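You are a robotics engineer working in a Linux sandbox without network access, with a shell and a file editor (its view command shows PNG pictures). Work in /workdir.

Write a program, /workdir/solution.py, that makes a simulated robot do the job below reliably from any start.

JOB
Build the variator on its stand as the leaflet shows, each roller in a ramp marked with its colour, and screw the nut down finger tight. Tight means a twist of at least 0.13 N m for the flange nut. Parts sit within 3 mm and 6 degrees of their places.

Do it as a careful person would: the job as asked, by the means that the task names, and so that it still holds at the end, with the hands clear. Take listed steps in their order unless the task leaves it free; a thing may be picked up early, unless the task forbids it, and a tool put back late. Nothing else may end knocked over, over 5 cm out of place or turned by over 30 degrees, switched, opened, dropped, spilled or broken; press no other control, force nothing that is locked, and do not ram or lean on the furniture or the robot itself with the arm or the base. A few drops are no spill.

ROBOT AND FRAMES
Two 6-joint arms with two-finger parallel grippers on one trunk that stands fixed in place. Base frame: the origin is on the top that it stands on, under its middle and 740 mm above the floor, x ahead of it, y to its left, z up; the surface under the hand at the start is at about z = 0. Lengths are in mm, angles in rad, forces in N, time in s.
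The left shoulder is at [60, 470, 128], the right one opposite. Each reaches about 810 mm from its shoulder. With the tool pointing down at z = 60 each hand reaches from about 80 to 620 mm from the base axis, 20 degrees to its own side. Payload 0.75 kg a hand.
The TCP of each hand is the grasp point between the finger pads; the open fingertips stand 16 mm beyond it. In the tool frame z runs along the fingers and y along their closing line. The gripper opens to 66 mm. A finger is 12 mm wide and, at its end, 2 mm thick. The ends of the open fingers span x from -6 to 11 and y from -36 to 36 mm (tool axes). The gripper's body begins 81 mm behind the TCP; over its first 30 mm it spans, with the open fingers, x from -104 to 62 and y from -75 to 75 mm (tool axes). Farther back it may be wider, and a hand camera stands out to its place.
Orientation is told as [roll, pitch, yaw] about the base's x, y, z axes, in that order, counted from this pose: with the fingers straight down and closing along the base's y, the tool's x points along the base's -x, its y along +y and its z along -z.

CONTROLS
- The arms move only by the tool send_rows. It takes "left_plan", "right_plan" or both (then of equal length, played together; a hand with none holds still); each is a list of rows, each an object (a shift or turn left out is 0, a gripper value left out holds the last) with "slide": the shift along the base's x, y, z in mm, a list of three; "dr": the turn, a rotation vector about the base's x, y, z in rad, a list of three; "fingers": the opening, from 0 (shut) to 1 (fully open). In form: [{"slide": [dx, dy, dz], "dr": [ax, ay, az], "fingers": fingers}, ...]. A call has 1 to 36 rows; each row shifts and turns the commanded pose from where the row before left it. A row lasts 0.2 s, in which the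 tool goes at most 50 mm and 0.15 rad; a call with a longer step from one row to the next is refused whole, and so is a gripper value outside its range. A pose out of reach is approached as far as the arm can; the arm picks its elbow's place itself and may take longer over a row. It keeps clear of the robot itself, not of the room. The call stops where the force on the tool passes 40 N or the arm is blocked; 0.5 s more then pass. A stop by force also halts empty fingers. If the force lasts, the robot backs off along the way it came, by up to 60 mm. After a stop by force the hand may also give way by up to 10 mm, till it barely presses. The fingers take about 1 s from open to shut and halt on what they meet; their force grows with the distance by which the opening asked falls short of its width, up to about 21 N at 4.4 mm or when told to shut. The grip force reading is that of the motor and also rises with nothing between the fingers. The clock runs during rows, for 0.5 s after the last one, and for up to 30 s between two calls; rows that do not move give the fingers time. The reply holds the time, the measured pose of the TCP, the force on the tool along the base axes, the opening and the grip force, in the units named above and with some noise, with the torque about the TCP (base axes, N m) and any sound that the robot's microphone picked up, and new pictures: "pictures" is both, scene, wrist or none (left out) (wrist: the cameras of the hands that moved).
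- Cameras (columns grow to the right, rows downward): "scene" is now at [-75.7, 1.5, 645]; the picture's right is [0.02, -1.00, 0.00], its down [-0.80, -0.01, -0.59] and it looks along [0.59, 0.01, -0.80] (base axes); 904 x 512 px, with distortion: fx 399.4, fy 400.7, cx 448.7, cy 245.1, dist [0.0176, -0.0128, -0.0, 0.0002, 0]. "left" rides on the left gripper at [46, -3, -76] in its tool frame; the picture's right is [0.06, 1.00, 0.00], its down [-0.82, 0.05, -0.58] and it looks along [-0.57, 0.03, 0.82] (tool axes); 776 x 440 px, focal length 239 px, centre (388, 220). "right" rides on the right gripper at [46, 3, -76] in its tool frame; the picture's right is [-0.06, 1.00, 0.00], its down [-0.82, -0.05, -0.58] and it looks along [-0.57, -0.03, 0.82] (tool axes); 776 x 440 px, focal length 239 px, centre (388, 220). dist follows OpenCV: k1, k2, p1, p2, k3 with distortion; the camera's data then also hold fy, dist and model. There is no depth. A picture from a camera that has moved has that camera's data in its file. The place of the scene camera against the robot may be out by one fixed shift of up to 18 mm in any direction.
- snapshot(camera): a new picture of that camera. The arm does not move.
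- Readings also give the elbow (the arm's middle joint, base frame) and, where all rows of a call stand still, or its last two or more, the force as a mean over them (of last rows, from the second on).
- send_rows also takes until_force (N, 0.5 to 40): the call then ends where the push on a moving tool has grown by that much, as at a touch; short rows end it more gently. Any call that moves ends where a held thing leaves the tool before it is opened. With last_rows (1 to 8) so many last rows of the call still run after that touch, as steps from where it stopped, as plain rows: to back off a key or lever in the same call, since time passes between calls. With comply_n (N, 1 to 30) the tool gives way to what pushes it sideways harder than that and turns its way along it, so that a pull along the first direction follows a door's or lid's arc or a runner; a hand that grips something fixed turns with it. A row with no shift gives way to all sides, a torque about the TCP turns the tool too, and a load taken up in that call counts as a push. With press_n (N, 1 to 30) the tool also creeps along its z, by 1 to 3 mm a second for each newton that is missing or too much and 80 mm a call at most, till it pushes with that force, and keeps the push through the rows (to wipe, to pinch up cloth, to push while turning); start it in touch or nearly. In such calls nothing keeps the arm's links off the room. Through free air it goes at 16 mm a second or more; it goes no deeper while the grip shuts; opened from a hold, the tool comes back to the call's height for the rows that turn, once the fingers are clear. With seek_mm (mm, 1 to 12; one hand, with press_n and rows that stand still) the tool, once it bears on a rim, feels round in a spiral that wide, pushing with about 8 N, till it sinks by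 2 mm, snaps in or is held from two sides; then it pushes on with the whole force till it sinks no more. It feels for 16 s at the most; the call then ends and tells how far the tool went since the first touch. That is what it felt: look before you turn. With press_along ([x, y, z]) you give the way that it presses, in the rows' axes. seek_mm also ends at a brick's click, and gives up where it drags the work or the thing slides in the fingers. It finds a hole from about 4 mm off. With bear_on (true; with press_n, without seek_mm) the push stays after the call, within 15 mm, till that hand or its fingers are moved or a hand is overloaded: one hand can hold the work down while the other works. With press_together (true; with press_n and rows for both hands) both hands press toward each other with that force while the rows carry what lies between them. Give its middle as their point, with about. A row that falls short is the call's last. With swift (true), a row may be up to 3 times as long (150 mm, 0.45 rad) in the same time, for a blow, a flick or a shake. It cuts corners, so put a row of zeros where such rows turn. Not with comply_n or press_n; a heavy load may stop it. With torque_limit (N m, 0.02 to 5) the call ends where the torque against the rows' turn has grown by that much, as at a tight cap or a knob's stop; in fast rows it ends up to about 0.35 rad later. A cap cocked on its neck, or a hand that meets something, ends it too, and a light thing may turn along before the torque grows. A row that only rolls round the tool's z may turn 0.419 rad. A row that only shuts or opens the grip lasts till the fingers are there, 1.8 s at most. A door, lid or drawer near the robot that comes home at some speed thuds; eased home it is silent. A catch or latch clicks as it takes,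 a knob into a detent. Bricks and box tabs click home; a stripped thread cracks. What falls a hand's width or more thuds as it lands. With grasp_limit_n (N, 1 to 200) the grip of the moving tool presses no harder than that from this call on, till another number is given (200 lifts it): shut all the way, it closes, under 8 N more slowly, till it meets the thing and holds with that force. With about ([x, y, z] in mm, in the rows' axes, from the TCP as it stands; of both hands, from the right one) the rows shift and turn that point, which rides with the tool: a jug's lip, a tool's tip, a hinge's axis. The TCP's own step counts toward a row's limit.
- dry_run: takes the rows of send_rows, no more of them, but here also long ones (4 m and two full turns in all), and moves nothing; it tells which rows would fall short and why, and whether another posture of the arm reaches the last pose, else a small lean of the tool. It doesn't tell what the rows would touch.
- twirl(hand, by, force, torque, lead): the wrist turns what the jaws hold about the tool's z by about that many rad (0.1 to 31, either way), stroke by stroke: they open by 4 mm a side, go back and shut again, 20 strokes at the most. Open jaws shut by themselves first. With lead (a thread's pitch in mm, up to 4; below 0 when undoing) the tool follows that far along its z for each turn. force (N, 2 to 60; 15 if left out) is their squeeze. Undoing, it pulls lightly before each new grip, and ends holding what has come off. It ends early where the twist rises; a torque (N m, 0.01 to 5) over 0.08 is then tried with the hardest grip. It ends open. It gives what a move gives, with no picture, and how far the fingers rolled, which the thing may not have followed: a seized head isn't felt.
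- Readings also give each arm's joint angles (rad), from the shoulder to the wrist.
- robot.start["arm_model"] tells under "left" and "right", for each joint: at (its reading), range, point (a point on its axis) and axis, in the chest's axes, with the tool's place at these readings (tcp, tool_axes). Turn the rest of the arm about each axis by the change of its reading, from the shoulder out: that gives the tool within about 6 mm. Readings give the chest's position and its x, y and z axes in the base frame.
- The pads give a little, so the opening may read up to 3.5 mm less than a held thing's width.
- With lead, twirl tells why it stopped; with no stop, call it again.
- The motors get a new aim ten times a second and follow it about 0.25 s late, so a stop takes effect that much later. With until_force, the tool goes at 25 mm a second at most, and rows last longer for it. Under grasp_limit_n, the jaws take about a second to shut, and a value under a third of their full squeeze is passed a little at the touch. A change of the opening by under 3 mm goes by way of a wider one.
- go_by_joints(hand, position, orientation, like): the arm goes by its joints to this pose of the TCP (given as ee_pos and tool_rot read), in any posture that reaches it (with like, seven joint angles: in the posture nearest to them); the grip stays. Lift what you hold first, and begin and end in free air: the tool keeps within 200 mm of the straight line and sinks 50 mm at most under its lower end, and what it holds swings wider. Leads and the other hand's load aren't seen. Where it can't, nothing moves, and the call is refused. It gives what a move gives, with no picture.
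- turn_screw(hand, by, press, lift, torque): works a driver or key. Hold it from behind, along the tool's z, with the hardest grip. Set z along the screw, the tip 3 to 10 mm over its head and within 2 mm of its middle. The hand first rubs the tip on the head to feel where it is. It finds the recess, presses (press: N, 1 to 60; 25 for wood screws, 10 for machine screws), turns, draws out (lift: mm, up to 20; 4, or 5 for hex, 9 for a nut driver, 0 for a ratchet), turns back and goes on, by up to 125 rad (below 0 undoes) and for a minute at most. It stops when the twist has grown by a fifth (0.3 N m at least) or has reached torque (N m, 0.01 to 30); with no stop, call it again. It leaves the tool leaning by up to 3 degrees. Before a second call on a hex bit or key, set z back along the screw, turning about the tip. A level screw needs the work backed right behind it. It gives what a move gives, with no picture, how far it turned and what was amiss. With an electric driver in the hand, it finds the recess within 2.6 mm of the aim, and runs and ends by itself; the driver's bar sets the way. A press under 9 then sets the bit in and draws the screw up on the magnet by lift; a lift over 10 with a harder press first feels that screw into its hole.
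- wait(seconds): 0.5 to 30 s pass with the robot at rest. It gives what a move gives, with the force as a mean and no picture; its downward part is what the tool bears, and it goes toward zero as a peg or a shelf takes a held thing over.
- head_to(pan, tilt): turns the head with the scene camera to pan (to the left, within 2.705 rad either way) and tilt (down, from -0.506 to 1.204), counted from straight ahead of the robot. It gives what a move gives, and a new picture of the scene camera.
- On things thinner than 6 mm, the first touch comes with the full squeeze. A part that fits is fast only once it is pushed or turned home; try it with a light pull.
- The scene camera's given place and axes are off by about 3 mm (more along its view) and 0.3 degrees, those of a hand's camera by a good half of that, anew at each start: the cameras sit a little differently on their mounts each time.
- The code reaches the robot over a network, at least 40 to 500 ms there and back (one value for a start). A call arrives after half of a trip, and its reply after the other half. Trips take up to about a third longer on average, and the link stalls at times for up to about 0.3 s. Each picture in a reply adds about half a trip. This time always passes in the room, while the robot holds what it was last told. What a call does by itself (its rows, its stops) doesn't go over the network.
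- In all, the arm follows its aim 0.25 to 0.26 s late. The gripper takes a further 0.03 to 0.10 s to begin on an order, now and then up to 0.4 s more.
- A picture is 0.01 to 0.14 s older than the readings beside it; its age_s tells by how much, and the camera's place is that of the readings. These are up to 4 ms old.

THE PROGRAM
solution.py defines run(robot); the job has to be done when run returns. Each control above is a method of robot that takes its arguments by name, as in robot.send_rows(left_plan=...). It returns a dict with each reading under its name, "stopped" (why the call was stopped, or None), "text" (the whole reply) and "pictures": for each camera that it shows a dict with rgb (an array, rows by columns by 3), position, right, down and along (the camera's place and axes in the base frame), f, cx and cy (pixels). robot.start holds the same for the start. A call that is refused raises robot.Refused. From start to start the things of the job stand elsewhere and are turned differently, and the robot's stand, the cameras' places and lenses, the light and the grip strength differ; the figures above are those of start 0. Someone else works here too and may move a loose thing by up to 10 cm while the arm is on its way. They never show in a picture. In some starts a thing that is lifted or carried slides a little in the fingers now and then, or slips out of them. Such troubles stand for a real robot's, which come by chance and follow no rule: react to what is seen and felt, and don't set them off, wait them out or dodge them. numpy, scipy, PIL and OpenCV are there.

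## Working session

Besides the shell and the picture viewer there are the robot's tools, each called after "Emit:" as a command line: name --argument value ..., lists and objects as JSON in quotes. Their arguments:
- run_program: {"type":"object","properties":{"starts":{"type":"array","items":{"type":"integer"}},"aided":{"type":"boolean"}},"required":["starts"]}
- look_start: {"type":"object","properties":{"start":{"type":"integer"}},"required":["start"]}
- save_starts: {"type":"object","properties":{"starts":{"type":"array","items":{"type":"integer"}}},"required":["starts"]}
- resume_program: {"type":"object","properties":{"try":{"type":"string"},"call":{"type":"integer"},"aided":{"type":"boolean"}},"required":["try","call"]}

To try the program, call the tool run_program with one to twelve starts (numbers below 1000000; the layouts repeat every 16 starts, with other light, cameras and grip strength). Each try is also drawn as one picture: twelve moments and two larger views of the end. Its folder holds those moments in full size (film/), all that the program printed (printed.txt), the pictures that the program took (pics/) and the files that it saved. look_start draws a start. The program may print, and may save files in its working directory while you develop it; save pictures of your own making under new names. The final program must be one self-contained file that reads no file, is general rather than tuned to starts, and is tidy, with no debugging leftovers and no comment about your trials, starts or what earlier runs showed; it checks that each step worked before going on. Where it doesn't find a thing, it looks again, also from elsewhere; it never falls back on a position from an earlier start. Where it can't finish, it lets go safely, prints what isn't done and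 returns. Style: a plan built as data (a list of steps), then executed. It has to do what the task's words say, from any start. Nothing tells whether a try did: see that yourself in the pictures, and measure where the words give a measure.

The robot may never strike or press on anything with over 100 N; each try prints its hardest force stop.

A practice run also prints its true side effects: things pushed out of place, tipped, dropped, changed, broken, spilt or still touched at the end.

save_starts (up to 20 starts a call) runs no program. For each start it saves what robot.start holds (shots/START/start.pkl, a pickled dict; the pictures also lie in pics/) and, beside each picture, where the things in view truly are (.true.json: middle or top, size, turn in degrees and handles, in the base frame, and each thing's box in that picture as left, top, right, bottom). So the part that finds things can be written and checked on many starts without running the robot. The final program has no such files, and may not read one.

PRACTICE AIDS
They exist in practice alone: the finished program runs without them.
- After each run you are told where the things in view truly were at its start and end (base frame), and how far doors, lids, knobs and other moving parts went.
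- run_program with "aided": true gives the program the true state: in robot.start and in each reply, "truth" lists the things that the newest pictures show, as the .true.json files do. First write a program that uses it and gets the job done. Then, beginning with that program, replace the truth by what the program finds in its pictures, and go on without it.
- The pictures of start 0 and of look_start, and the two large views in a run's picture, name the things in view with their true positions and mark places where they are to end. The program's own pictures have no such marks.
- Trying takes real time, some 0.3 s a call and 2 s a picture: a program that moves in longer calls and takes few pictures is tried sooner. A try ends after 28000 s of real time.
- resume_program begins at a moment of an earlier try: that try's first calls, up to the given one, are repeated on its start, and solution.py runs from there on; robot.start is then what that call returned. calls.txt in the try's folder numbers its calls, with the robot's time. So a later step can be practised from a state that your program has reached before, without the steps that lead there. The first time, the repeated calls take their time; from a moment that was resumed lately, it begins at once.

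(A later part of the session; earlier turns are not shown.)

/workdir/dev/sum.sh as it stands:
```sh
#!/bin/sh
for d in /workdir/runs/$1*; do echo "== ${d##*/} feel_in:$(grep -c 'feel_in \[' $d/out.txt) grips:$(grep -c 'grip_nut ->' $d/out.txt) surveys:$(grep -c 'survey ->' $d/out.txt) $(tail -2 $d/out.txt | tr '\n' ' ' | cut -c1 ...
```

Emit:
run_program --starts '[121,122,123,124,125,126,127,128,129,130,131,132]'

```text
start 121: the program ran to its end; ended at 729 s after 360 calls; force stops 0; side effects: none; picture: runs/027_start121/film.png
truly, at the start (base frame, mm): steel sleeve middle [449.0, 135.0, 29.0], turned 45.0 degrees; variator pulley middle [343.0, 247.0, 24.0], turned 31.0 degrees; red roller middle [301.0, -195.0, 19.0], turned 0.0 degrees; green roller middle [246.0, -195.0, 19.0], turned 0.0 degrees; red roller middle [246.0, -257.0, 19.0], turned 0.0 degrees; green roller middle [301.0, -257.0, 19.0], turned 0.0 degrees; red roller middle [301.0, -319.0, 19.0], turned 0.0 degrees; green roller middle [246.0, -319.0, 19.0], turned 0.0 degrees; ramp plate middle [156.0, -170.0, 11.0], turned -160.0 degrees; flange nut middle [404.0, -77.0, 16.0], turned 155.0 degrees; brown shorts middle [366.0, 566.0, 38.0], its own corners (two of the hem, then the upper outer ends) [[376.0, 612.0, 5.0], [246.0, 603.0, 5.0], [248.0, 498.0, 10.0], [396.0, 473.0, 6.0]], the middle of its top edge [290.0, 546.0, 5.0], 18% lying open; small yellow tub middle [345.0, 560.0, 43.0], turned -90.0 degrees; variator stand middle [295.0, -60.0, 49.0], turned -90.0 degrees; variator parts board middle [340.0, -60.0, 7.0], turned -90.0 degrees
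truly, at the end (base frame, mm): variator pulley middle [297.0, -57.0, 49.0], turned -89.0 degrees; green roller middle [321.0, -71.0, 50.0], turned -29.0 degrees; red roller middle [321.0, -43.0, 50.0], turned 31.0 degrees; green roller middle [272.0, -71.0, 50.0], turned 31.0 degrees; red roller middle [272.0, -44.0, 50.0], turned -29.0 degrees; green roller middle [297.0, -29.0, 50.0], turned 91.0 degrees; ramp plate middle [296.0, -57.0, 65.0], turned 150.0 degrees; flange nut middle [297.0, -57.0, 82.0], turned -168.0 degrees; brown shorts middle [366.0, 566.0, 38.0], its own corners (two of the hem, then the upper outer ends) [[376.0, 612.0, 5.0], [246.0, 603.0, 5.0], [248.0, 498.0, 10.0], [396.0, 473.0, 6.0]], the middle of its top edge [290.0, 546.0, 5.0], 18% lying open; small yellow tub middle [345.0, 560.0, 43.0], turned -90.0 degrees; red t-shirt middle [343.0, -784.0, 53.0], its own corners (two of the hem, then the upper outer ends) [[334.0, -719.0, 6.0], [308.0, -731.0, 5.0], [345.0, -698.0, 5.0], [237.0, -763.0, 58.0]], the middle of its top edge [306.0, -817.0, 107.0], 11% lying open; large white tub middle [235.0, -790.0, 43.0], turned -90.0 degrees; green t-shirt middle [105.0, -783.0, 53.0], its own corners (two of the hem, then the upper outer ends) [[171.0, -774.0, 6.0], [159.0, -748.0, 5.0], [192.0, -785.0, 5.0], [127.0, -677.0, 58.0]], the middle of its top edge [73.0, -746.0, 107.0], 11% lying open; variator stand middle [297.0, -57.0, 49.0], turned -90.0 degrees

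start 122: the program ran to its end; ended at 668 s after 373 calls; force stops 0; side effects: none; picture: runs/027_start122/film.png
truly, at the start (base frame, mm): steel sleeve middle [437.0, 133.0, 29.0], turned -86.0 degrees; variator pulley middle [318.0, 121.0, 24.0], turned -135.0 degrees; red roller middle [301.0, -195.0, 19.0], turned 0.0 degrees; green roller middle [246.0, -195.0, 19.0], turned 0.0 degrees; red roller middle [246.0, -257.0, 19.0], turned 0.0 degrees; green roller middle [301.0, -257.0, 19.0], turned 0.0 degrees; red roller middle [301.0, -319.0, 19.0], turned 0.0 degrees; green roller middle [246.0, -319.0, 19.0], turned 0.0 degrees; ramp plate middle [423.0, -71.0, 21.0], turned -168.0 degrees; flange nut middle [175.0, -108.0, 6.0], turned 10.0 degrees; variator stand middle [295.0, -60.0, 49.0], turned -90.0 degrees; variator parts board middle [340.0, -60.0, 7.0], turned -90.0 degrees; variator leaflet middle [627.0, 2.0, 133.0], turned -89.0 degrees
truly, at the end (base frame, mm): steel sleeve middle [296.0, -57.0, 45.0], turned -153.0 degrees; variator pulley middle [296.0, -57.0, 49.0], turned 150.0 degrees; red roller middle [320.0, -43.0, 50.0], turned 30.0 degrees; red roller middle [296.0, -85.0, 50.0], turned 90.0 degrees; green roller middle [271.0, -71.0, 50.0], turned -150.0 degrees; ramp plate middle [296.0, -57.0, 65.0], turned 150.0 degrees; flange nut middle [296.0, -58.0, 82.0], turned 12.0 degrees; brown shorts middle [365.0, 567.0, 38.0], its own corners (two of the hem, then the upper outer ends) [[376.0, 612.0, 5.0], [246.0, 603.0, 5.0], [247.0, 498.0, 10.0], [395.0, 473.0, 6.0]], the middle of its top edge [290.0, 546.0, 5.0], 18% lying open; small yellow tub middle [345.0, 560.0, 43.0], turned -90.0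 degrees; red t-shirt middle [344.0, -784.0, 53.0], its own corners (two of the hem, then the upper outer ends) [[334.0, -719.0, 6.0], [308.0, -731.0, 5.0], [345.0, -698.0, 5.0], [237.0, -763.0, 58.0]], the middle of its top edge [307.0, -817.0, 107.0], 11% lying open; large white tub middle [235.0, -790.0, 43.0], turned -90.0 degrees; green t-shirt middle [106.0, -783.0, 53.0], its own corners (two of the hem, then the upper outer ends) [[171.0, -774.0, 6.0], [160.0, -748.0, 5.0], [192.0, -785.0, 5.0], [127.0, -676.0, 58.0]], the middle of its top edge [73.0, -746.0, 107.0], 11% lying open

start 123: the program ran to its end; ended at 698 s after 397 calls; force stops 0; side effects: none; picture: runs/027_start123/film.png
truly, at the start (base frame, mm): steel sleeve middle [357.0, 229.0, 29.0], turned 64.0 degrees; variator pulley middle [153.0, -27.0, 14.0], turned -101.0 degrees; red roller middle [301.0, -195.0, 19.0], turned 0.0 degrees; green roller middle [246.0, -195.0, 19.0], turned 0.0 degrees; red roller middle [246.0, -257.0, 19.0], turned 0.0 degrees; green roller middle [301.0, -257.0, 19.0], turned 0.0 degrees; red roller middle [301.0, -319.0, 19.0], turned 0.0 degrees; green roller middle [246.0, -319.0, 19.0], turned 0.0 degrees; ramp plate middle [416.0, -151.0, 21.0], turned -178.0 degrees; flange nut middle [405.0, -4.0, 16.0], turned -127.0 degrees; brown shorts middle [366.0, 566.0, 38.0], its own corners (two of the hem, then the upper outer ends) [[376.0, 612.0, 5.0], [246.0, 603.0, 5.0], [248.0, 498.0, 10.0], [396.0, 473.0, 6.0]], the middle of its top edge [290.0, 546.0, 5.0], 18% lying open; small yellow tub middle [345.0, 560.0, 43.0], turned -90.0 degrees; variator stand middle [295.0, -60.0, 49.0], turned -90.0 degrees; variator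 parts board middle [340.0, -60.0, 7.0], turned -90.0 degrees
truly, at the end (base frame, mm): steel sleeve middle [297.0, -58.0, 45.0], turned -12.0 degrees; variator pulley middle [297.0, -58.0, 49.0], turned -85.0 degrees; green roller middle [274.0, -74.0, 50.0], turned 35.0 degrees; red roller middle [299.0, -86.0, 50.0], turned -85.0 degrees; red roller middle [320.0, -42.0, 50.0], turned 35.0 degrees; green roller middle [295.0, -30.0, 50.0], turned 95.0 degrees; ramp plate middle [297.0, -58.0, 65.0], turned 154.0 degrees; flange nut middle [296.0, -58.0, 82.0], turned -113.0 degrees; brown shorts middle [366.0, 566.0, 38.0], its own corners (two of the hem, then the upper outer ends) [[376.0, 612.0, 5.0], [246.0, 603.0, 5.0], [248.0, 498.0, 10.0], [396.0, 473.0, 6.0]], the middle of its top edge [290.0, 546.0, 5.0], 18% lying open; small yellow tub middle [345.0, 560.0, 43.0], turned -90.0 degrees; red t-shirt middle [343.0, -784.0, 53.0], its own corners (two of the hem, then the upper outer ends) [[334.0, -719.0, 6.0], [308.0, -731.0, 5.0], [345.0, -698.0, 5.0], [237.0, -763.0, 58.0]], the middle of its top edge [306.0, -817.0, 107.0], 11% lying open; large white tub middle [235.0, -790.0, 43.0], turned -90.0 degrees; green t-shirt middle [105.0, -783.0, 53.0], its own corners (two of the hem, then the upper outer ends) [[171.0, -774.0, 6.0], [159.0, -748.0, 5.0], [192.0, -785.0, 5.0], [127.0, -677.0, 58.0]], the middle of its top edge [73.0, -746.0, 107.0], 11% lying open

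start 124: the program ran to its end; ended at 694 s after 363 calls; force stops 0; side effects: none; picture: runs/027_start124/film.png
truly, at the start (base frame, mm): steel sleeve middle [434.0, 17.0, 29.0], turned -40.0 degrees; variator pulley middle [256.0, 134.0, 24.0], turned 91.0 degrees; red roller middle [301.0, -195.0, 19.0], turned 0.0 degrees; green roller middle [246.0, -195.0, 19.0], turned 0.0 degrees; red roller middle [246.0, -257.0, 19.0], turned 0.0 degrees; green roller middle [301.0, -257.0, 19.0], turned 0.0 degrees; red roller middle [301.0, -319.0, 19.0], turned 0.0 degrees; green roller middle [246.0, -319.0, 19.0], turned 0.0 degrees; ramp plate middle [426.0, -126.0, 21.0], turned 73.0 degrees; flange nut middle [158.0, -211.0, 6.0], turned -16.0 degrees; brown shorts middle [366.0, 566.0, 38.0], its own corners (two of the hem, then the upper outer ends) [[376.0, 612.0, 5.0], [246.0, 603.0, 5.0], [248.0, 498.0, 10.0], [396.0, 473.0, 6.0]], the middle of its top edge [290.0, 546.0, 5.0], 18% lying open; small yellow tub middle [345.0, 560.0, 43.0], turned -90.0 degrees
truly, at the end (base frame, mm): steel sleeve middle [297.0, -58.0, 45.0], turned -95.0 degrees; variator pulley middle [297.0, -57.0, 49.0], turned 31.0 degrees; green roller middle [297.0, -29.0, 50.0], turned 91.0 degrees; ramp plate middle [297.0, -58.0, 65.0], turned 30.0 degrees; flange nut middle [297.0, -57.0, 82.0], turned -49.0 degrees; brown shorts middle [366.0, 566.0, 38.0], its own corners (two of the hem, then the upper outer ends) [[376.0, 612.0, 5.0], [246.0, 603.0, 5.0], [248.0, 498.0, 10.0], [396.0, 473.0, 6.0]], the middle of its top edge [290.0, 546.0, 5.0], 18% lying open; small yellow tub middle [345.0, 560.0, 43.0], turned -90.0 degrees; red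 t-shirt middle [343.0, -784.0, 53.0], its own corners (two of the hem, then the upper outer ends) [[334.0, -719.0, 6.0], [308.0, -731.0, 5.0], [345.0, -698.0, 5.0], [237.0, -763.0, 58.0]], the middle of its top edge [306.0, -817.0, 107.0], 11% lying open; large white tub middle [235.0, -790.0, 43.0], turned -90.0 degrees; green t-shirt middle [105.0, -783.0, 53.0], its own corners (two of the hem, then the upper outer ends) [[171.0, -774.0, 6.0], [159.0, -748.0, 5.0], [192.0, -785.0, 5.0], [127.0, -677.0, 58.0]], the middle of its top edge [73.0, -746.0, 107.0], 11% lying open; variator stand middle [297.0, -57.0, 49.0], turned -90.0 degrees; variator parts board middle [341.0, -59.0, 7.0], turned -90.0 degrees

start 125: the program ran to its end; ended at 697 s after 369 calls; force stops 0; side effects: none; picture: runs/027_start125/film.png
truly, at the start (base frame, mm): steel sleeve middle [404.0, 240.0, 29.0], turned 15.0 degrees; variator pulley middle [166.0, 54.0, 15.0], turned 173.0 degrees; red roller middle [301.0, -195.0, 19.0], turned 0.0 degrees; green roller middle [246.0, -195.0, 19.0], turned 0.0 degrees; red roller middle [246.0, -257.0, 19.0], turned 0.0 degrees; green roller middle [301.0, -257.0, 19.0], turned 0.0 degrees; red roller middle [301.0, -319.0, 19.0], turned 0.0 degrees; green roller middle [246.0, -319.0, 19.0], turned 0.0 degrees; ramp plate middle [262.0, -416.0, 18.0], turned 60.0 degrees; flange nut middle [442.0, -174.0, 16.0], turned -125.0 degrees; brown shorts middle [365.0, 567.0, 38.0], its own corners (two of the hem, then the upper outer ends) [[376.0, 612.0, 5.0], [246.0, 603.0, 5.0], [247.0, 498.0, 10.0], [395.0, 473.0, 6.0]], the middle of its top edge [290.0, 546.0, 5.0], 18% lying open; small yellow tub middle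 [345.0, 560.0, 43.0], turned -90.0 degrees; red t-shirt middle [344.0, -784.0, 53.0], its own corners (two of the hem, then the upper outer ends) [[334.0, -719.0, 6.0], [308.0, -731.0, 5.0], [345.0, -698.0, 5.0], [237.0, -763.0, 58.0]], the middle of its top edge [307.0, -817.0, 107.0], 11% lying open
truly, at the end (base frame, mm): variator pulley middle [296.0, -58.0, 49.0], turned 150.0 degrees; green roller middle [320.0, -72.0, 50.0], turned -30.0 degrees; red roller middle [272.0, -44.0, 50.0], turned -30.0 degrees; red roller middle [296.0, -86.0, 50.0], turned -90.0 degrees; green roller middle [271.0, -72.0, 50.0], turned 30.0 degrees; ramp plate middle [296.0, -58.0, 65.0], turned 30.0 degrees; flange nut middle [296.0, -58.0, 82.0], turned -169.0 degrees; brown shorts middle [365.0, 567.0, 38.0], its own corners (two of the hem, then the upper outer ends) [[376.0, 612.0, 5.0], [246.0, 603.0, 5.0], [247.0, 498.0, 10.0], [395.0, 473.0, 6.0]], the middle of its top edge [290.0, 546.0, 5.0], 18% lying open; small yellow tub middle [345.0, 560.0, 43.0], turned -90.0 degrees; red t-shirt middle [344.0, -784.0, 53.0], its own corners (two of the hem, then the upper outer ends) [[334.0, -719.0, 6.0], [308.0, -731.0, 5.0], [345.0, -698.0, 5.0], [237.0, -763.0, 58.0]], the middle of its top edge [307.0, -817.0, 107.0], 11% lying open; large white tub middle [235.0, -790.0, 43.0], turned -90.0 degrees; green t-shirt middle [106.0, -783.0, 53.0], its own corners (two of the hem, then the upper outer ends) [[171.0, -774.0, 6.0], [160.0, -748.0, 5.0], [192.0, -785.0, 5.0], [127.0, -676.0, 58.0]], the middle of its top edge [73.0, -746.0, 107.0], 11% lying open

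start 126: the program ran to its end; ended at 770 s after 387 calls; force stops 0; side effects: none; picture: runs/027_start126/film.png
truly, at the start (base frame, mm): steel sleeve middle [437.0, 166.0, 29.0], turned 142.0 degrees; variator pulley middle [426.0, -151.0, 24.0], turned 179.0 degrees; red roller middle [301.0, -195.0, 19.0], turned 0.0 degrees; green roller middle [246.0, -195.0, 19.0], turned 0.0 degrees; red roller middle [246.0, -257.0, 19.0], turned 0.0 degrees; green roller middle [301.0, -257.0, 19.0], turned 0.0 degrees; red roller middle [301.0, -319.0, 19.0], turned 0.0 degrees; green roller middle [246.0, -319.0, 19.0], turned 0.0 degrees; ramp plate middle [158.0, -37.0, 11.0], turned 154.0 degrees; flange nut middle [433.0, 19.0, 16.0], turned -43.0 degrees; variator stand middle [295.0, -60.0, 49.0], turned -90.0 degrees; variator parts board middle [340.0, -60.0, 7.0], turned -90.0 degrees; variator leaflet middle [616.0, -61.0, 133.0], turned -91.0 degrees
truly, at the end (base frame, mm): variator pulley middle [297.0, -55.0, 49.0], turned 148.0 degrees; ramp plate middle [297.0, -56.0, 65.0], turned 148.0 degrees; flange nut middle [297.0, -56.0, 82.0], turned -110.0 degrees; brown shorts middle [366.0, 566.0, 38.0], its own corners (two of the hem, then the upper outer ends) [[376.0, 612.0, 5.0], [246.0, 603.0, 5.0], [248.0, 498.0, 10.0], [396.0, 473.0, 6.0]], the middle of its top edge [290.0, 546.0, 5.0], 18% lying open; small yellow tub middle [345.0, 560.0, 43.0], turned -90.0 degrees; red t-shirt middle [343.0, -784.0, 53.0], its own corners (two of the hem, then the upper outer ends) [[334.0, -719.0, 6.0], [308.0, -731.0, 5.0], [345.0, -698.0, 5.0], [237.0, -763.0, 58.0]], the middle of its top edge [306.0, -817.0, 107.0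], 11% lying open; large white tub middle [235.0, -790.0, 43.0], turned -90.0 degrees; green t-shirt middle [105.0, -783.0, 53.0], its own corners (two of the hem, then the upper outer ends) [[171.0, -774.0, 6.0], [159.0, -748.0, 5.0], [192.0, -785.0, 5.0], [127.0, -677.0, 58.0]], the middle of its top edge [73.0, -746.0, 107.0], 11% lying open

start 127: the program ran to its end; ended at 559 s after 307 calls; force stops 0; side effects: none; picture: runs/027_start127/film.png
truly, at the start (base frame, mm): steel sleeve middle [172.0, -182.0, 19.0], turned 27.0 degrees; variator pulley middle [290.0, 123.0, 24.0], turned 160.0 degrees; red roller middle [301.0, -245.0, 19.0], turned 0.0 degrees; green roller middle [246.0, -245.0, 19.0], turned 0.0 degrees; red roller middle [246.0, -307.0, 19.0], turned 0.0 degrees; green roller middle [301.0, -307.0, 19.0], turned 0.0 degrees; red roller middle [301.0, -369.0, 19.0], turned 0.0 degrees; green roller middle [246.0, -369.0, 19.0], turned 0.0 degrees; ramp plate middle [415.0, -40.0, 21.0], turned 92.0 degrees; flange nut middle [233.0, -16.0, 16.0], turned -71.0 degrees; brown shorts middle [365.0, 517.0, 38.0], its own corners (two of the hem, then the upper outer ends) [[376.0, 562.0, 5.0], [246.0, 553.0, 5.0], [247.0, 448.0, 10.0], [395.0, 423.0, 6.0]], the middle of its top edge [290.0, 496.0, 5.0], 18% lying open; small yellow tub middle [345.0, 510.0, 43.0], turned -90.0 degrees; red t-shirt middle [344.0, -834.0, 53.0], its own corners (two of the hem, then the upper outer ends) [[334.0, -769.0, 6.0], [308.0, -781.0, 5.0], [345.0, -748.0, 5.0], [237.0, -813.0, 58.0]], the middle of its top edge [307.0, -867.0, 107.0], 11% lying open
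truly, at the end (base frame, mm): steel sleeve middle [296.0, -108.0, 45.0], turned 6.0 degrees; variator pulley middle [297.0, -108.0, 49.0], turned 150.0 degrees; red roller middle [321.0, -94.0, 50.0], turned 30.0 degrees; green roller middle [297.0, -80.0, 50.0], turned 90.0 degrees; ramp plate middle [296.0, -109.0, 65.0], turned 30.0 degrees; flange nut middle [296.0, -108.0, 82.0], turned 30.0 degrees; brown shorts middle [365.0, 517.0, 38.0], its own corners (two of the hem, then the upper outer ends) [[376.0, 562.0, 5.0], [246.0, 553.0, 5.0], [247.0, 448.0, 10.0], [395.0, 423.0, 6.0]], the middle of its top edge [290.0, 496.0, 5.0], 18% lying open; small yellow tub middle [345.0, 510.0, 43.0], turned -90.0 degrees; variator stand middle [296.0, -108.0, 49.0], turned -90.0 degrees; variator parts board middle [340.0, -109.0, 7.0], turned -90.0 degrees; red t-shirt middle [344.0, -834.0, 53.0], its own corners (two of the hem, then the upper outer ends) [[334.0, -769.0, 6.0], [308.0, -781.0, 5.0], [345.0, -748.0, 5.0], [237.0, -813.0, 58.0]], the middle of its top edge [307.0, -867.0, 107.0], 11% lying open; large white tub middle [235.0, -840.0, 43.0], turned -90.0 degrees

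start 128: the program ran to its end; ended at 686 s after 380 calls; force stops 0; side effects: none; picture: runs/027_start128/film.png
truly, at the start (base frame, mm): steel sleeve middle [178.0, 3.0, 12.0], turned 92.0 degrees; variator pulley middle [315.0, 184.0, 24.0], turned 57.0 degrees; red roller middle [301.0, -195.0, 19.0], turned 0.0 degrees; green roller middle [246.0, -195.0, 19.0], turned 0.0 degrees; red roller middle [246.0, -257.0, 19.0], turned 0.0 degrees; green roller middle [301.0, -257.0, 19.0], turned 0.0 degrees; red roller middle [301.0, -319.0, 19.0], turned 0.0 degrees; green roller middle [246.0, -319.0, 19.0], turned 0.0 degrees; ramp plate middle [437.0, -162.0, 21.0], turned -18.0 degrees; flange nut middle [197.0, -181.0, 6.0], turned -90.0 degrees; brown shorts middle [366.0, 566.0, 38.0], its own corners (two of the hem, then the upper outer ends) [[376.0, 612.0, 5.0], [246.0, 603.0, 5.0], [248.0, 498.0, 10.0], [396.0, 473.0, 6.0]], the middle of its top edge [290.0, 546.0, 5.0], 18% lying open; small yellow tub middle [345.0, 560.0, 43.0], turned -90.0 degrees; red t-shirt middle [343.0, -784.0, 53.0], its own corners (two of the hem, then the upper outer ends) [[334.0, -719.0, 6.0], [308.0, -731.0, 5.0], [345.0, -698.0, 5.0], [237.0, -763.0, 58.0]], the middle of its top edge [306.0, -817.0, 107.0], 11% lying open; large white tub middle [235.0, -790.0, 43.0], turned -90.0 degrees
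truly, at the end (base frame, mm): variator pulley middle [295.0, -58.0, 49.0], turned 152.0 degrees; ramp plate middle [295.0, -58.0, 65.0], turned 31.0 degrees; flange nut middle [296.0, -59.0, 82.0], turned 155.0 degrees; brown shorts middle [366.0, 566.0, 38.0], its own corners (two of the hem, then the upper outer ends) [[376.0, 612.0, 5.0], [246.0, 603.0, 5.0], [248.0, 498.0, 10.0], [396.0, 473.0, 6.0]], the middle of its top edge [290.0, 546.0, 5.0], 18% lying open; small yellow tub middle [345.0, 560.0, 43.0], turned -90.0 degrees; red t-shirt middle [343.0, -784.0, 53.0], its own corners (two of the hem, then the upper outer ends) [[334.0, -719.0, 6.0], [308.0, -731.0, 5.0], [345.0, -698.0, 5.0], [237.0, -763.0, 58.0]], the middle of its top edge [306.0, -817.0, 107.0], 11% lying open; large white tub middle [235.0, -790.0, 43.0], turned -90.0 degrees; green t-shirt middle [105.0, -783.0, 53.0], its own corners (two of the hem, then the upper outer ends) [[171.0, -774.0, 6.0], [159.0, -748.0, 5.0], [192.0, -785.0, 5.0], [127.0, -677.0, 58.0]], the middle of its top edge [73.0, -746.0, 107.0], 11% lying open

start 129: the program ran to its end; ended at 767 s after 335 calls; force stops 0; side effects: none; picture: runs/027_start129/film.png
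truly, at the start (base frame, mm): steel sleeve middle [369.0, 253.0, 29.0], turned 144.0 degrees; variator pulley middle [310.0, 105.0, 24.0], turned 23.0 degrees; red roller middle [301.0, -195.0, 19.0], turned 0.0 degrees; green roller middle [246.0, -195.0, 19.0], turned 0.0 degrees; red roller middle [246.0, -257.0, 19.0], turned 0.0 degrees; green roller middle [301.0, -257.0, 19.0], turned 0.0 degrees; red roller middle [301.0, -319.0, 19.0], turned 0.0 degrees; green roller middle [246.0, -319.0, 19.0], turned 0.0 degrees; ramp plate middle [427.0, -363.0, 21.0], turned -37.0 degrees; flange nut middle [447.0, -106.0, 16.0], turned -48.0 degrees; variator stand middle [295.0, -60.0, 49.0], turned -90.0 degrees; variator parts board middle [340.0, -60.0, 7.0], turned -90.0 degrees; variator leaflet middle [595.0, -29.0, 133.0], turned -93.0 degrees; red t-shirt middle [343.0, -784.0, 53.0], its own corners (two of the hem, then the upper outer ends) [[334.0, -719.0, 6.0], [308.0, -731.0, 5.0], [345.0, -698.0, 5.0], [237.0, -763.0, 58.0]], the middle of its top edge [306.0, -817.0, 107.0], 11% lying open; large white tub middle [235.0, -790.0, 43.0], turned -90.0 degrees
truly, at the end (base frame, mm): steel sleeve middle [296.0, -59.0, 45.0], turned 83.0 degrees; variator pulley middle [296.0, -59.0, 49.0], turned 32.0 degrees; green roller middle [295.0, -31.0, 50.0], turned 92.0 degrees; ramp plate middle [296.0, -59.0, 65.0], turned 32.0 degrees; flange nut middle [296.0, -59.0, 82.0], turned 93.0 degrees; brown shorts middle [366.0, 566.0, 38.0], its own corners (two of the hem, then the upper outer ends) [[376.0, 612.0, 5.0], [246.0, 603.0, 5.0], [248.0, 498.0, 10.0], [396.0, 473.0, 6.0]], the middle of its top edge [290.0, 546.0, 5.0], 18% lying open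; small yellow tub middle [345.0, 560.0, 43.0], turned -90.0 degrees; red t-shirt middle [343.0, -784.0, 53.0], its own corners (two of the hem, then the upper outer ends) [[334.0, -719.0, 6.0], [308.0, -731.0, 5.0], [345.0, -698.0, 5.0], [237.0, -763.0, 58.0]], the middle of its top edge [306.0, -817.0, 107.0], 11% lying open; large white tub middle [235.0, -790.0, 43.0], turned -90.0 degrees

start 130: the program ran to its end; ended at 649 s after 357 calls; force stops 0; side effects: none; picture: runs/027_start130/film.png
truly, at the start (base frame, mm): steel sleeve middle [382.0, -94.0, 29.0], turned 41.0 degrees; variator pulley middle [401.0, 145.0, 24.0], turned -172.0 degrees; red roller middle [301.0, -195.0, 19.0], turned 0.0 degrees; green roller middle [246.0, -195.0, 19.0], turned 0.0 degrees; red roller middle [246.0, -257.0, 19.0], turned 0.0 degrees; green roller middle [301.0, -257.0, 19.0], turned 0.0 degrees; red roller middle [301.0, -319.0, 19.0], turned 0.0 degrees; green roller middle [246.0, -319.0, 19.0], turned 0.0 degrees; ramp plate middle [403.0, -306.0, 21.0], turned -54.0 degrees; flange nut middle [138.0, -128.0, 6.0], turned 4.0 degrees; variator stand middle [295.0, -60.0, 49.0], turned -90.0 degrees; variator parts board middle [340.0, -60.0, 7.0], turned -90.0 degrees; variator leaflet middle [613.0, -85.0, 133.0], turned -91.0 degrees; red t-shirt middle [344.0, -784.0, 53.0], its own corners (two of the hem, then the upper outer ends) [[334.0, -719.0, 6.0], [308.0, -731.0, 5.0], [345.0, -698.0, 5.0], [237.0, -763.0, 58.0]], the middle of its top edge [307.0, -817.0, 107.0], 11% lying open
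truly, at the end (base frame, mm): variator pulley middle [296.0, -58.0, 49.0], turned 150.0 degrees; green roller middle [272.0, -72.0, 50.0], turned 30.0 degrees; red roller middle [321.0, -44.0, 50.0], turned 30.0 degrees; red roller middle [272.0, -44.0, 50.0], turned 150.0 degrees; green roller middle [297.0, -30.0, 50.0], turned 90.0 degrees; ramp plate middle [296.0, -58.0, 65.0], turned -91.0 degrees; flange nut middle [296.0, -58.0, 82.0], turned -46.0 degrees; brown shorts middle [365.0, 567.0, 38.0], its own corners (two of the hem, then the upper outer ends) [[376.0, 612.0, 5.0], [246.0, 603.0, 5.0], [247.0, 498.0, 10.0], [395.0, 473.0, 6.0]], the middle of its top edge [290.0, 546.0, 5.0], 18% lying open; small yellow tub middle [345.0, 560.0, 43.0], turned -90.0 degrees; red t-shirt middle [344.0, -784.0, 53.0], its own corners (two of the hem, then the upper outer ends) [[334.0, -719.0, 6.0], [308.0, -731.0, 5.0], [345.0, -698.0, 5.0], [237.0, -763.0, 58.0]], the middle of its top edge [307.0, -817.0, 107.0], 11% lying open; large white tub middle [235.0, -790.0, 43.0], turned -90.0 degrees; green t-shirt middle [106.0, -783.0, 53.0], its own corners (two of the hem, then the upper outer ends) [[171.0, -774.0, 6.0], [160.0, -748.0, 5.0], [192.0, -785.0, 5.0], [127.0, -676.0, 58.0]], the middle of its top edge [73.0, -746.0, 107.0], 11% lying open

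start 131: the program ran to its end; ended at 721 s after 379 calls; force stops 0; side effects: none; picture: runs/027_start131/film.png
truly, at the start (base frame, mm): steel sleeve middle [174.0, -201.0, 19.0], turned 174.0 degrees; variator pulley middle [366.0, 219.0, 24.0], turned -40.0 degrees; red roller middle [301.0, -195.0, 19.0], turned 0.0 degrees; green roller middle [246.0, -195.0, 19.0], turned 0.0 degrees; red roller middle [246.0, -257.0, 19.0], turned 0.0 degrees; green roller middle [301.0, -257.0, 19.0], turned 0.0 degrees; red roller middle [301.0, -319.0, 19.0], turned 0.0 degrees; green roller middle [246.0, -319.0, 19.0], turned 0.0 degrees; ramp plate middle [431.0, -59.0, 21.0], turned 101.0 degrees; flange nut middle [477.0, -161.0, 12.0], turned -85.0 degrees; brown shorts middle [365.0, 567.0, 38.0], its own corners (two of the hem, then the upper outer ends) [[376.0, 612.0, 5.0], [246.0, 603.0, 5.0], [247.0, 498.0, 10.0], [395.0, 473.0, 6.0]], the middle of its top edge [290.0, 546.0, 5.0], 18% lying open; small yellow tub middle [345.0, 560.0, 43.0], turned -90.0 degrees; variator stand middle [295.0, -60.0, 49.0], turned -90.0 degrees
truly, at the end (base frame, mm): variator pulley middle [298.0, -56.0, 49.0], turned -90.0 degrees; green roller middle [322.0, -70.0, 50.0], turned -30.0 degrees; red roller middle [274.0, -41.0, 50.0], turned -30.0 degrees; red roller middle [297.0, -84.0, 50.0], turned 90.0 degrees; green roller middle [273.0, -70.0, 50.0], turned -150.0 degrees; ramp plate middle [297.0, -56.0, 65.0], turned 150.0 degrees; flange nut middle [297.0, -56.0, 82.0], turned 14.0 degrees; brown shorts middle [365.0, 567.0, 38.0], its own corners (two of the hem, then the upper outer ends) [[376.0, 612.0, 5.0], [246.0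, 603.0, 5.0], [247.0, 498.0, 10.0], [395.0, 473.0, 6.0]], the middle of its top edge [290.0, 546.0, 5.0], 18% lying open; small yellow tub middle [345.0, 560.0, 43.0], turned -90.0 degrees; red t-shirt middle [344.0, -784.0, 53.0], its own corners (two of the hem, then the upper outer ends) [[334.0, -719.0, 6.0], [308.0, -731.0, 5.0], [345.0, -698.0, 5.0], [237.0, -763.0, 58.0]], the middle of its top edge [307.0, -817.0, 107.0], 11% lying open; large white tub middle [235.0, -790.0, 43.0], turned -90.0 degrees; green t-shirt middle [106.0, -783.0, 53.0], its own corners (two of the hem, then the upper outer ends) [[171.0, -774.0, 6.0], [160.0, -748.0, 5.0], [192.0, -785.0, 5.0], [127.0, -676.0, 58.0]], the middle of its top edge [73.0, -746.0, 107.0], 11% lying open

start 132: the program ran to its end; ended at 622 s after 347 calls; force stops 0; side effects: none; picture: runs/027_start132/film.png
truly, at the start (base frame, mm): steel sleeve middle [430.0, -119.0, 29.0], turned -103.0 degrees; variator pulley middle [166.0, -74.0, 15.0], turned -97.0 degrees; red roller middle [301.0, -195.0, 19.0], turned 0.0 degrees; green roller middle [246.0, -195.0, 19.0], turned 0.0 degrees; red roller middle [246.0, -257.0, 19.0], turned 0.0 degrees; green roller middle [301.0, -257.0, 19.0], turned 0.0 degrees; red roller middle [301.0, -319.0, 19.0], turned 0.0 degrees; green roller middle [246.0, -319.0, 19.0], turned 0.0 degrees; ramp plate middle [408.0, -344.0, 21.0], turned 124.0 degrees; flange nut middle [258.0, 107.0, 16.0], turned -50.0 degrees; brown shorts middle [365.0, 567.0, 38.0], its own corners (two of the hem, then the upper outer ends) [[376.0, 612.0, 5.0], [246.0, 603.0, 5.0], [247.0, 498.0, 10.0], [395.0, 473.0, 6.0]], the middle of its top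 edge [290.0, 546.0, 5.0], 18% lying open; small yellow tub middle [345.0, 560.0, 43.0], turned -90.0 degrees; variator stand middle [295.0, -60.0, 49.0], turned -90.0 degrees; variator parts board middle [340.0, -60.0, 7.0], turned -90.0 degrees; variator leaflet middle [609.0, -136.0, 133.0], turned -90.0 degrees
truly, at the end (base frame, mm): variator pulley middle [296.0, -58.0, 49.0], turned -89.0 degrees; ramp plate middle [296.0, -58.0, 65.0], turned 150.0 degrees; flange nut middle [296.0, -58.0, 82.0], turned 91.0 degrees; brown shorts middle [365.0, 567.0, 38.0], its own corners (two of the hem, then the upper outer ends) [[376.0, 612.0, 5.0], [246.0, 603.0, 5.0], [247.0, 498.0, 10.0], [395.0, 473.0, 6.0]], the middle of its top edge [290.0, 546.0, 5.0], 18% lying open; small yellow tub middle [345.0, 560.0, 43.0], turned -90.0 degrees; red t-shirt middle [344.0, -784.0, 53.0], its own corners (two of the hem, then the upper outer ends) [[334.0, -719.0, 6.0], [308.0, -731.0, 5.0], [345.0, -698.0, 5.0], [237.0, -763.0, 58.0]], the middle of its top edge [307.0, -817.0, 107.0], 11% lying open; large white tub middle [235.0, -790.0, 43.0], turned -90.0 degrees; variator leaflet middle [609.0, -136.0, 133.0], turned -90.0 degrees; variator stand middle [296.0, -58.0, 49.0], turned -90.0 degrees; variator parts board middle [340.0, -59.0, 7.0], turned -90.0 degrees
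```

```bash
cd /workdir; rm -rf v/src_027; cp -r src v/src_027; sh dev/sum.sh 027 6
```

```text
== 027_start121 feel_in:1 grips:7 surveys:4 The variator is built; the nut took 0.31 N m. cpu 69 mem 280 
  58  16      FAILED the sleeve is no longer where it was seen
  65  18  is_mounted -> False 
  84  24      FAILED the sleeve is no longer where it was seen
  91  26  is_mounted -> False 
 475 253    STOPPED stopped in row 16 (right hand): the held thing left the tool; the commanded pose is now th
 475 253    FAILED the ramp plate slipped out of the right hand
== 027_start122 feel_in:3 grips:7 surveys:1 The variator is built; the nut took 0.27 N m. cpu 32 mem 288 
 156  75      FAILED the pulley is no longer where it was seen
 159  76  is_mounted -> False 
 394 229    STOPPED stopped in row 9 (right hand): the held thing left the tool; the commanded pose is now the
 394 229    FAILED the ramp plate slipped out of the right hand
 396 230  is_mounted -> False 
== 027_start123 feel_in:1 grips:7 surveys:1 The variator is built; the nut took 0.30 N m. cpu 25 mem 287 
== 027_start124 feel_in:1 grips:7 surveys:1 The variator is built; the nut took 0.33 N m. cpu 28 mem 286 
== 027_start125 feel_in:0 grips:7 surveys:2 The variator is built; the nut took 0.31 N m. cpu 31 mem 292 
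== 027_start126 feel_in:3 grips:7 surveys:1 The variator is built; the nut took 0.21 N m. cpu 27 mem 296 
== 027_start127 feel_in:0 grips:8 surveys:1 The variator is built; the nut took 0.29 N m. cpu 25 mem 281 
== 027_start128 feel_in:2 grips:8 surveys:1 The variator is built; the nut took 0.28 N m. cpu 28 mem 282 
== 027_start129 feel_in:0 grips:8 surveys:1 The variator is built; the nut took 0.26 N m. cpu 28 mem 292 
== 027_start130 feel_in:0 grips:7 surveys:1 The variator is built; the nut took 0.28 N m. cpu 24 mem 286 
== 027_start131 feel_in:2 grips:7 surveys:2 The variator is built; the nut took 0.29 N m. cpu 33 mem 292 
 130  59      FAILED the pulley is no longer where it was seen
 133  60  is_mounted -> False 
== 027_start132 feel_in:1 grips:8 surveys:2 The variator is built; the nut took 0.27 N m. cpu 34 mem 290 
  31   9      FAILED the sleeve is no longer where it was seen
  34  10  is_mounted -> False 
```

View /workdir/runs/027_start126/film.png

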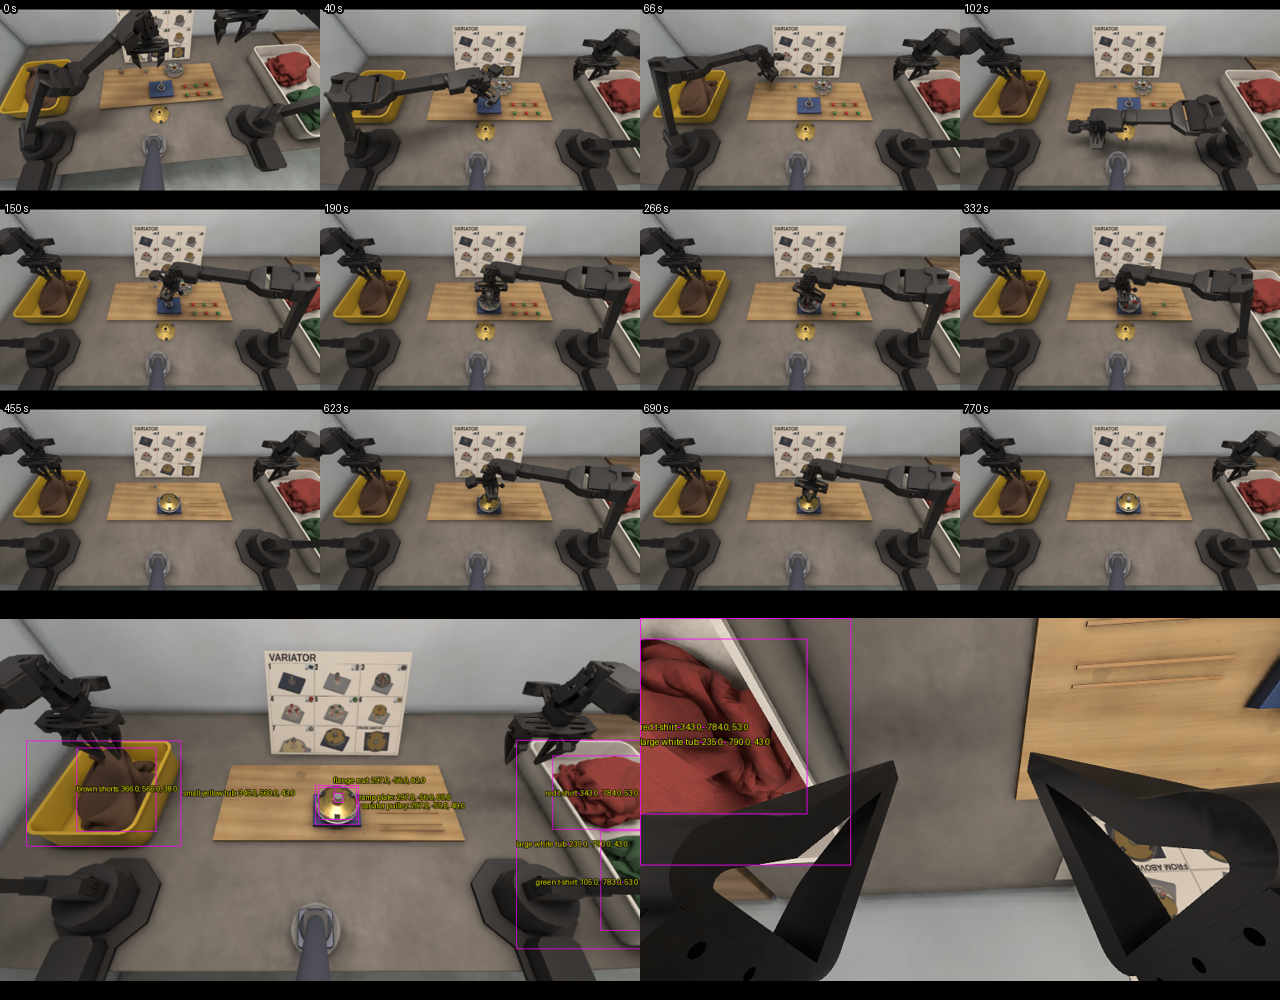

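```bash
cd /workdir; cat dev/moved.py; python dev/moved.py 026 2>&1 | cut -c1-260 | head -40; python dev/moved.py 024 2>&1 | cut -c1-260 | head -40
```

```text
import pickle,glob,sys,re,numpy as np
for d in sorted(glob.glob('runs/'+sys.argv[1]+'*')):
    st,log=pickle.load(open(d+'/rec.pkl','rb')); steps={}
    for l in open(d+'/out.txt'):
        m=re.match(r'\s*\d+\s+(\d+)  ([a-z_]+ ?[a-z]*)',l)
        if m and '->' not in l and not m.group(2).startswith(('is_','nut_is')): steps[int(m.group(1))]=m.group(2)
    last=None; acc={}
    for i,(n,a,r) in enumerate(log):
        for t in r.get('truth') or []:
            if t['name']=='variator stand':
                p=np.array(t['centre'][:2]+[t['yaw']])
                if last is not None and np.any(p!=last):
                    k=max([s for s in steps if s<=i],default=0); k=(k,steps[k]); acc[k]=acc.get(k,0)+p-last
                last=p
    print(d[5:],' '.join('%s%s'%(k[1].replace('mount ','').replace('lay_roller ',''),v.astype(int).tolist()) for k,v in acc.items() if abs(v).max()>1))
026_start113 
026_start114 tighten_nut[1, 2, 0]
026_start115 
026_start116 tighten_nut[1, 2, 0]
026_start117 
026_start118 tighten_nut[1, 2, 0]
026_start119 
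026_start120 
024_start100 
024_start101 tighten_nut[1, 2, 0]
024_start102 tighten_nut[2, 3, 0]
024_start104 tighten_nut[2, 2, 0]
024_start106 tighten_nut[1, 3, 0]
024_start108 tighten_nut[1, 2, 0]
024_start109 tighten_nut[1, 2, 0]
024_start110 tighten_nut[1, 2, 0]
024_start112 
024_start39 
024_start41 tighten_nut[2, 3, 0]
024_start43 tighten_nut[2, 3, 0]
```

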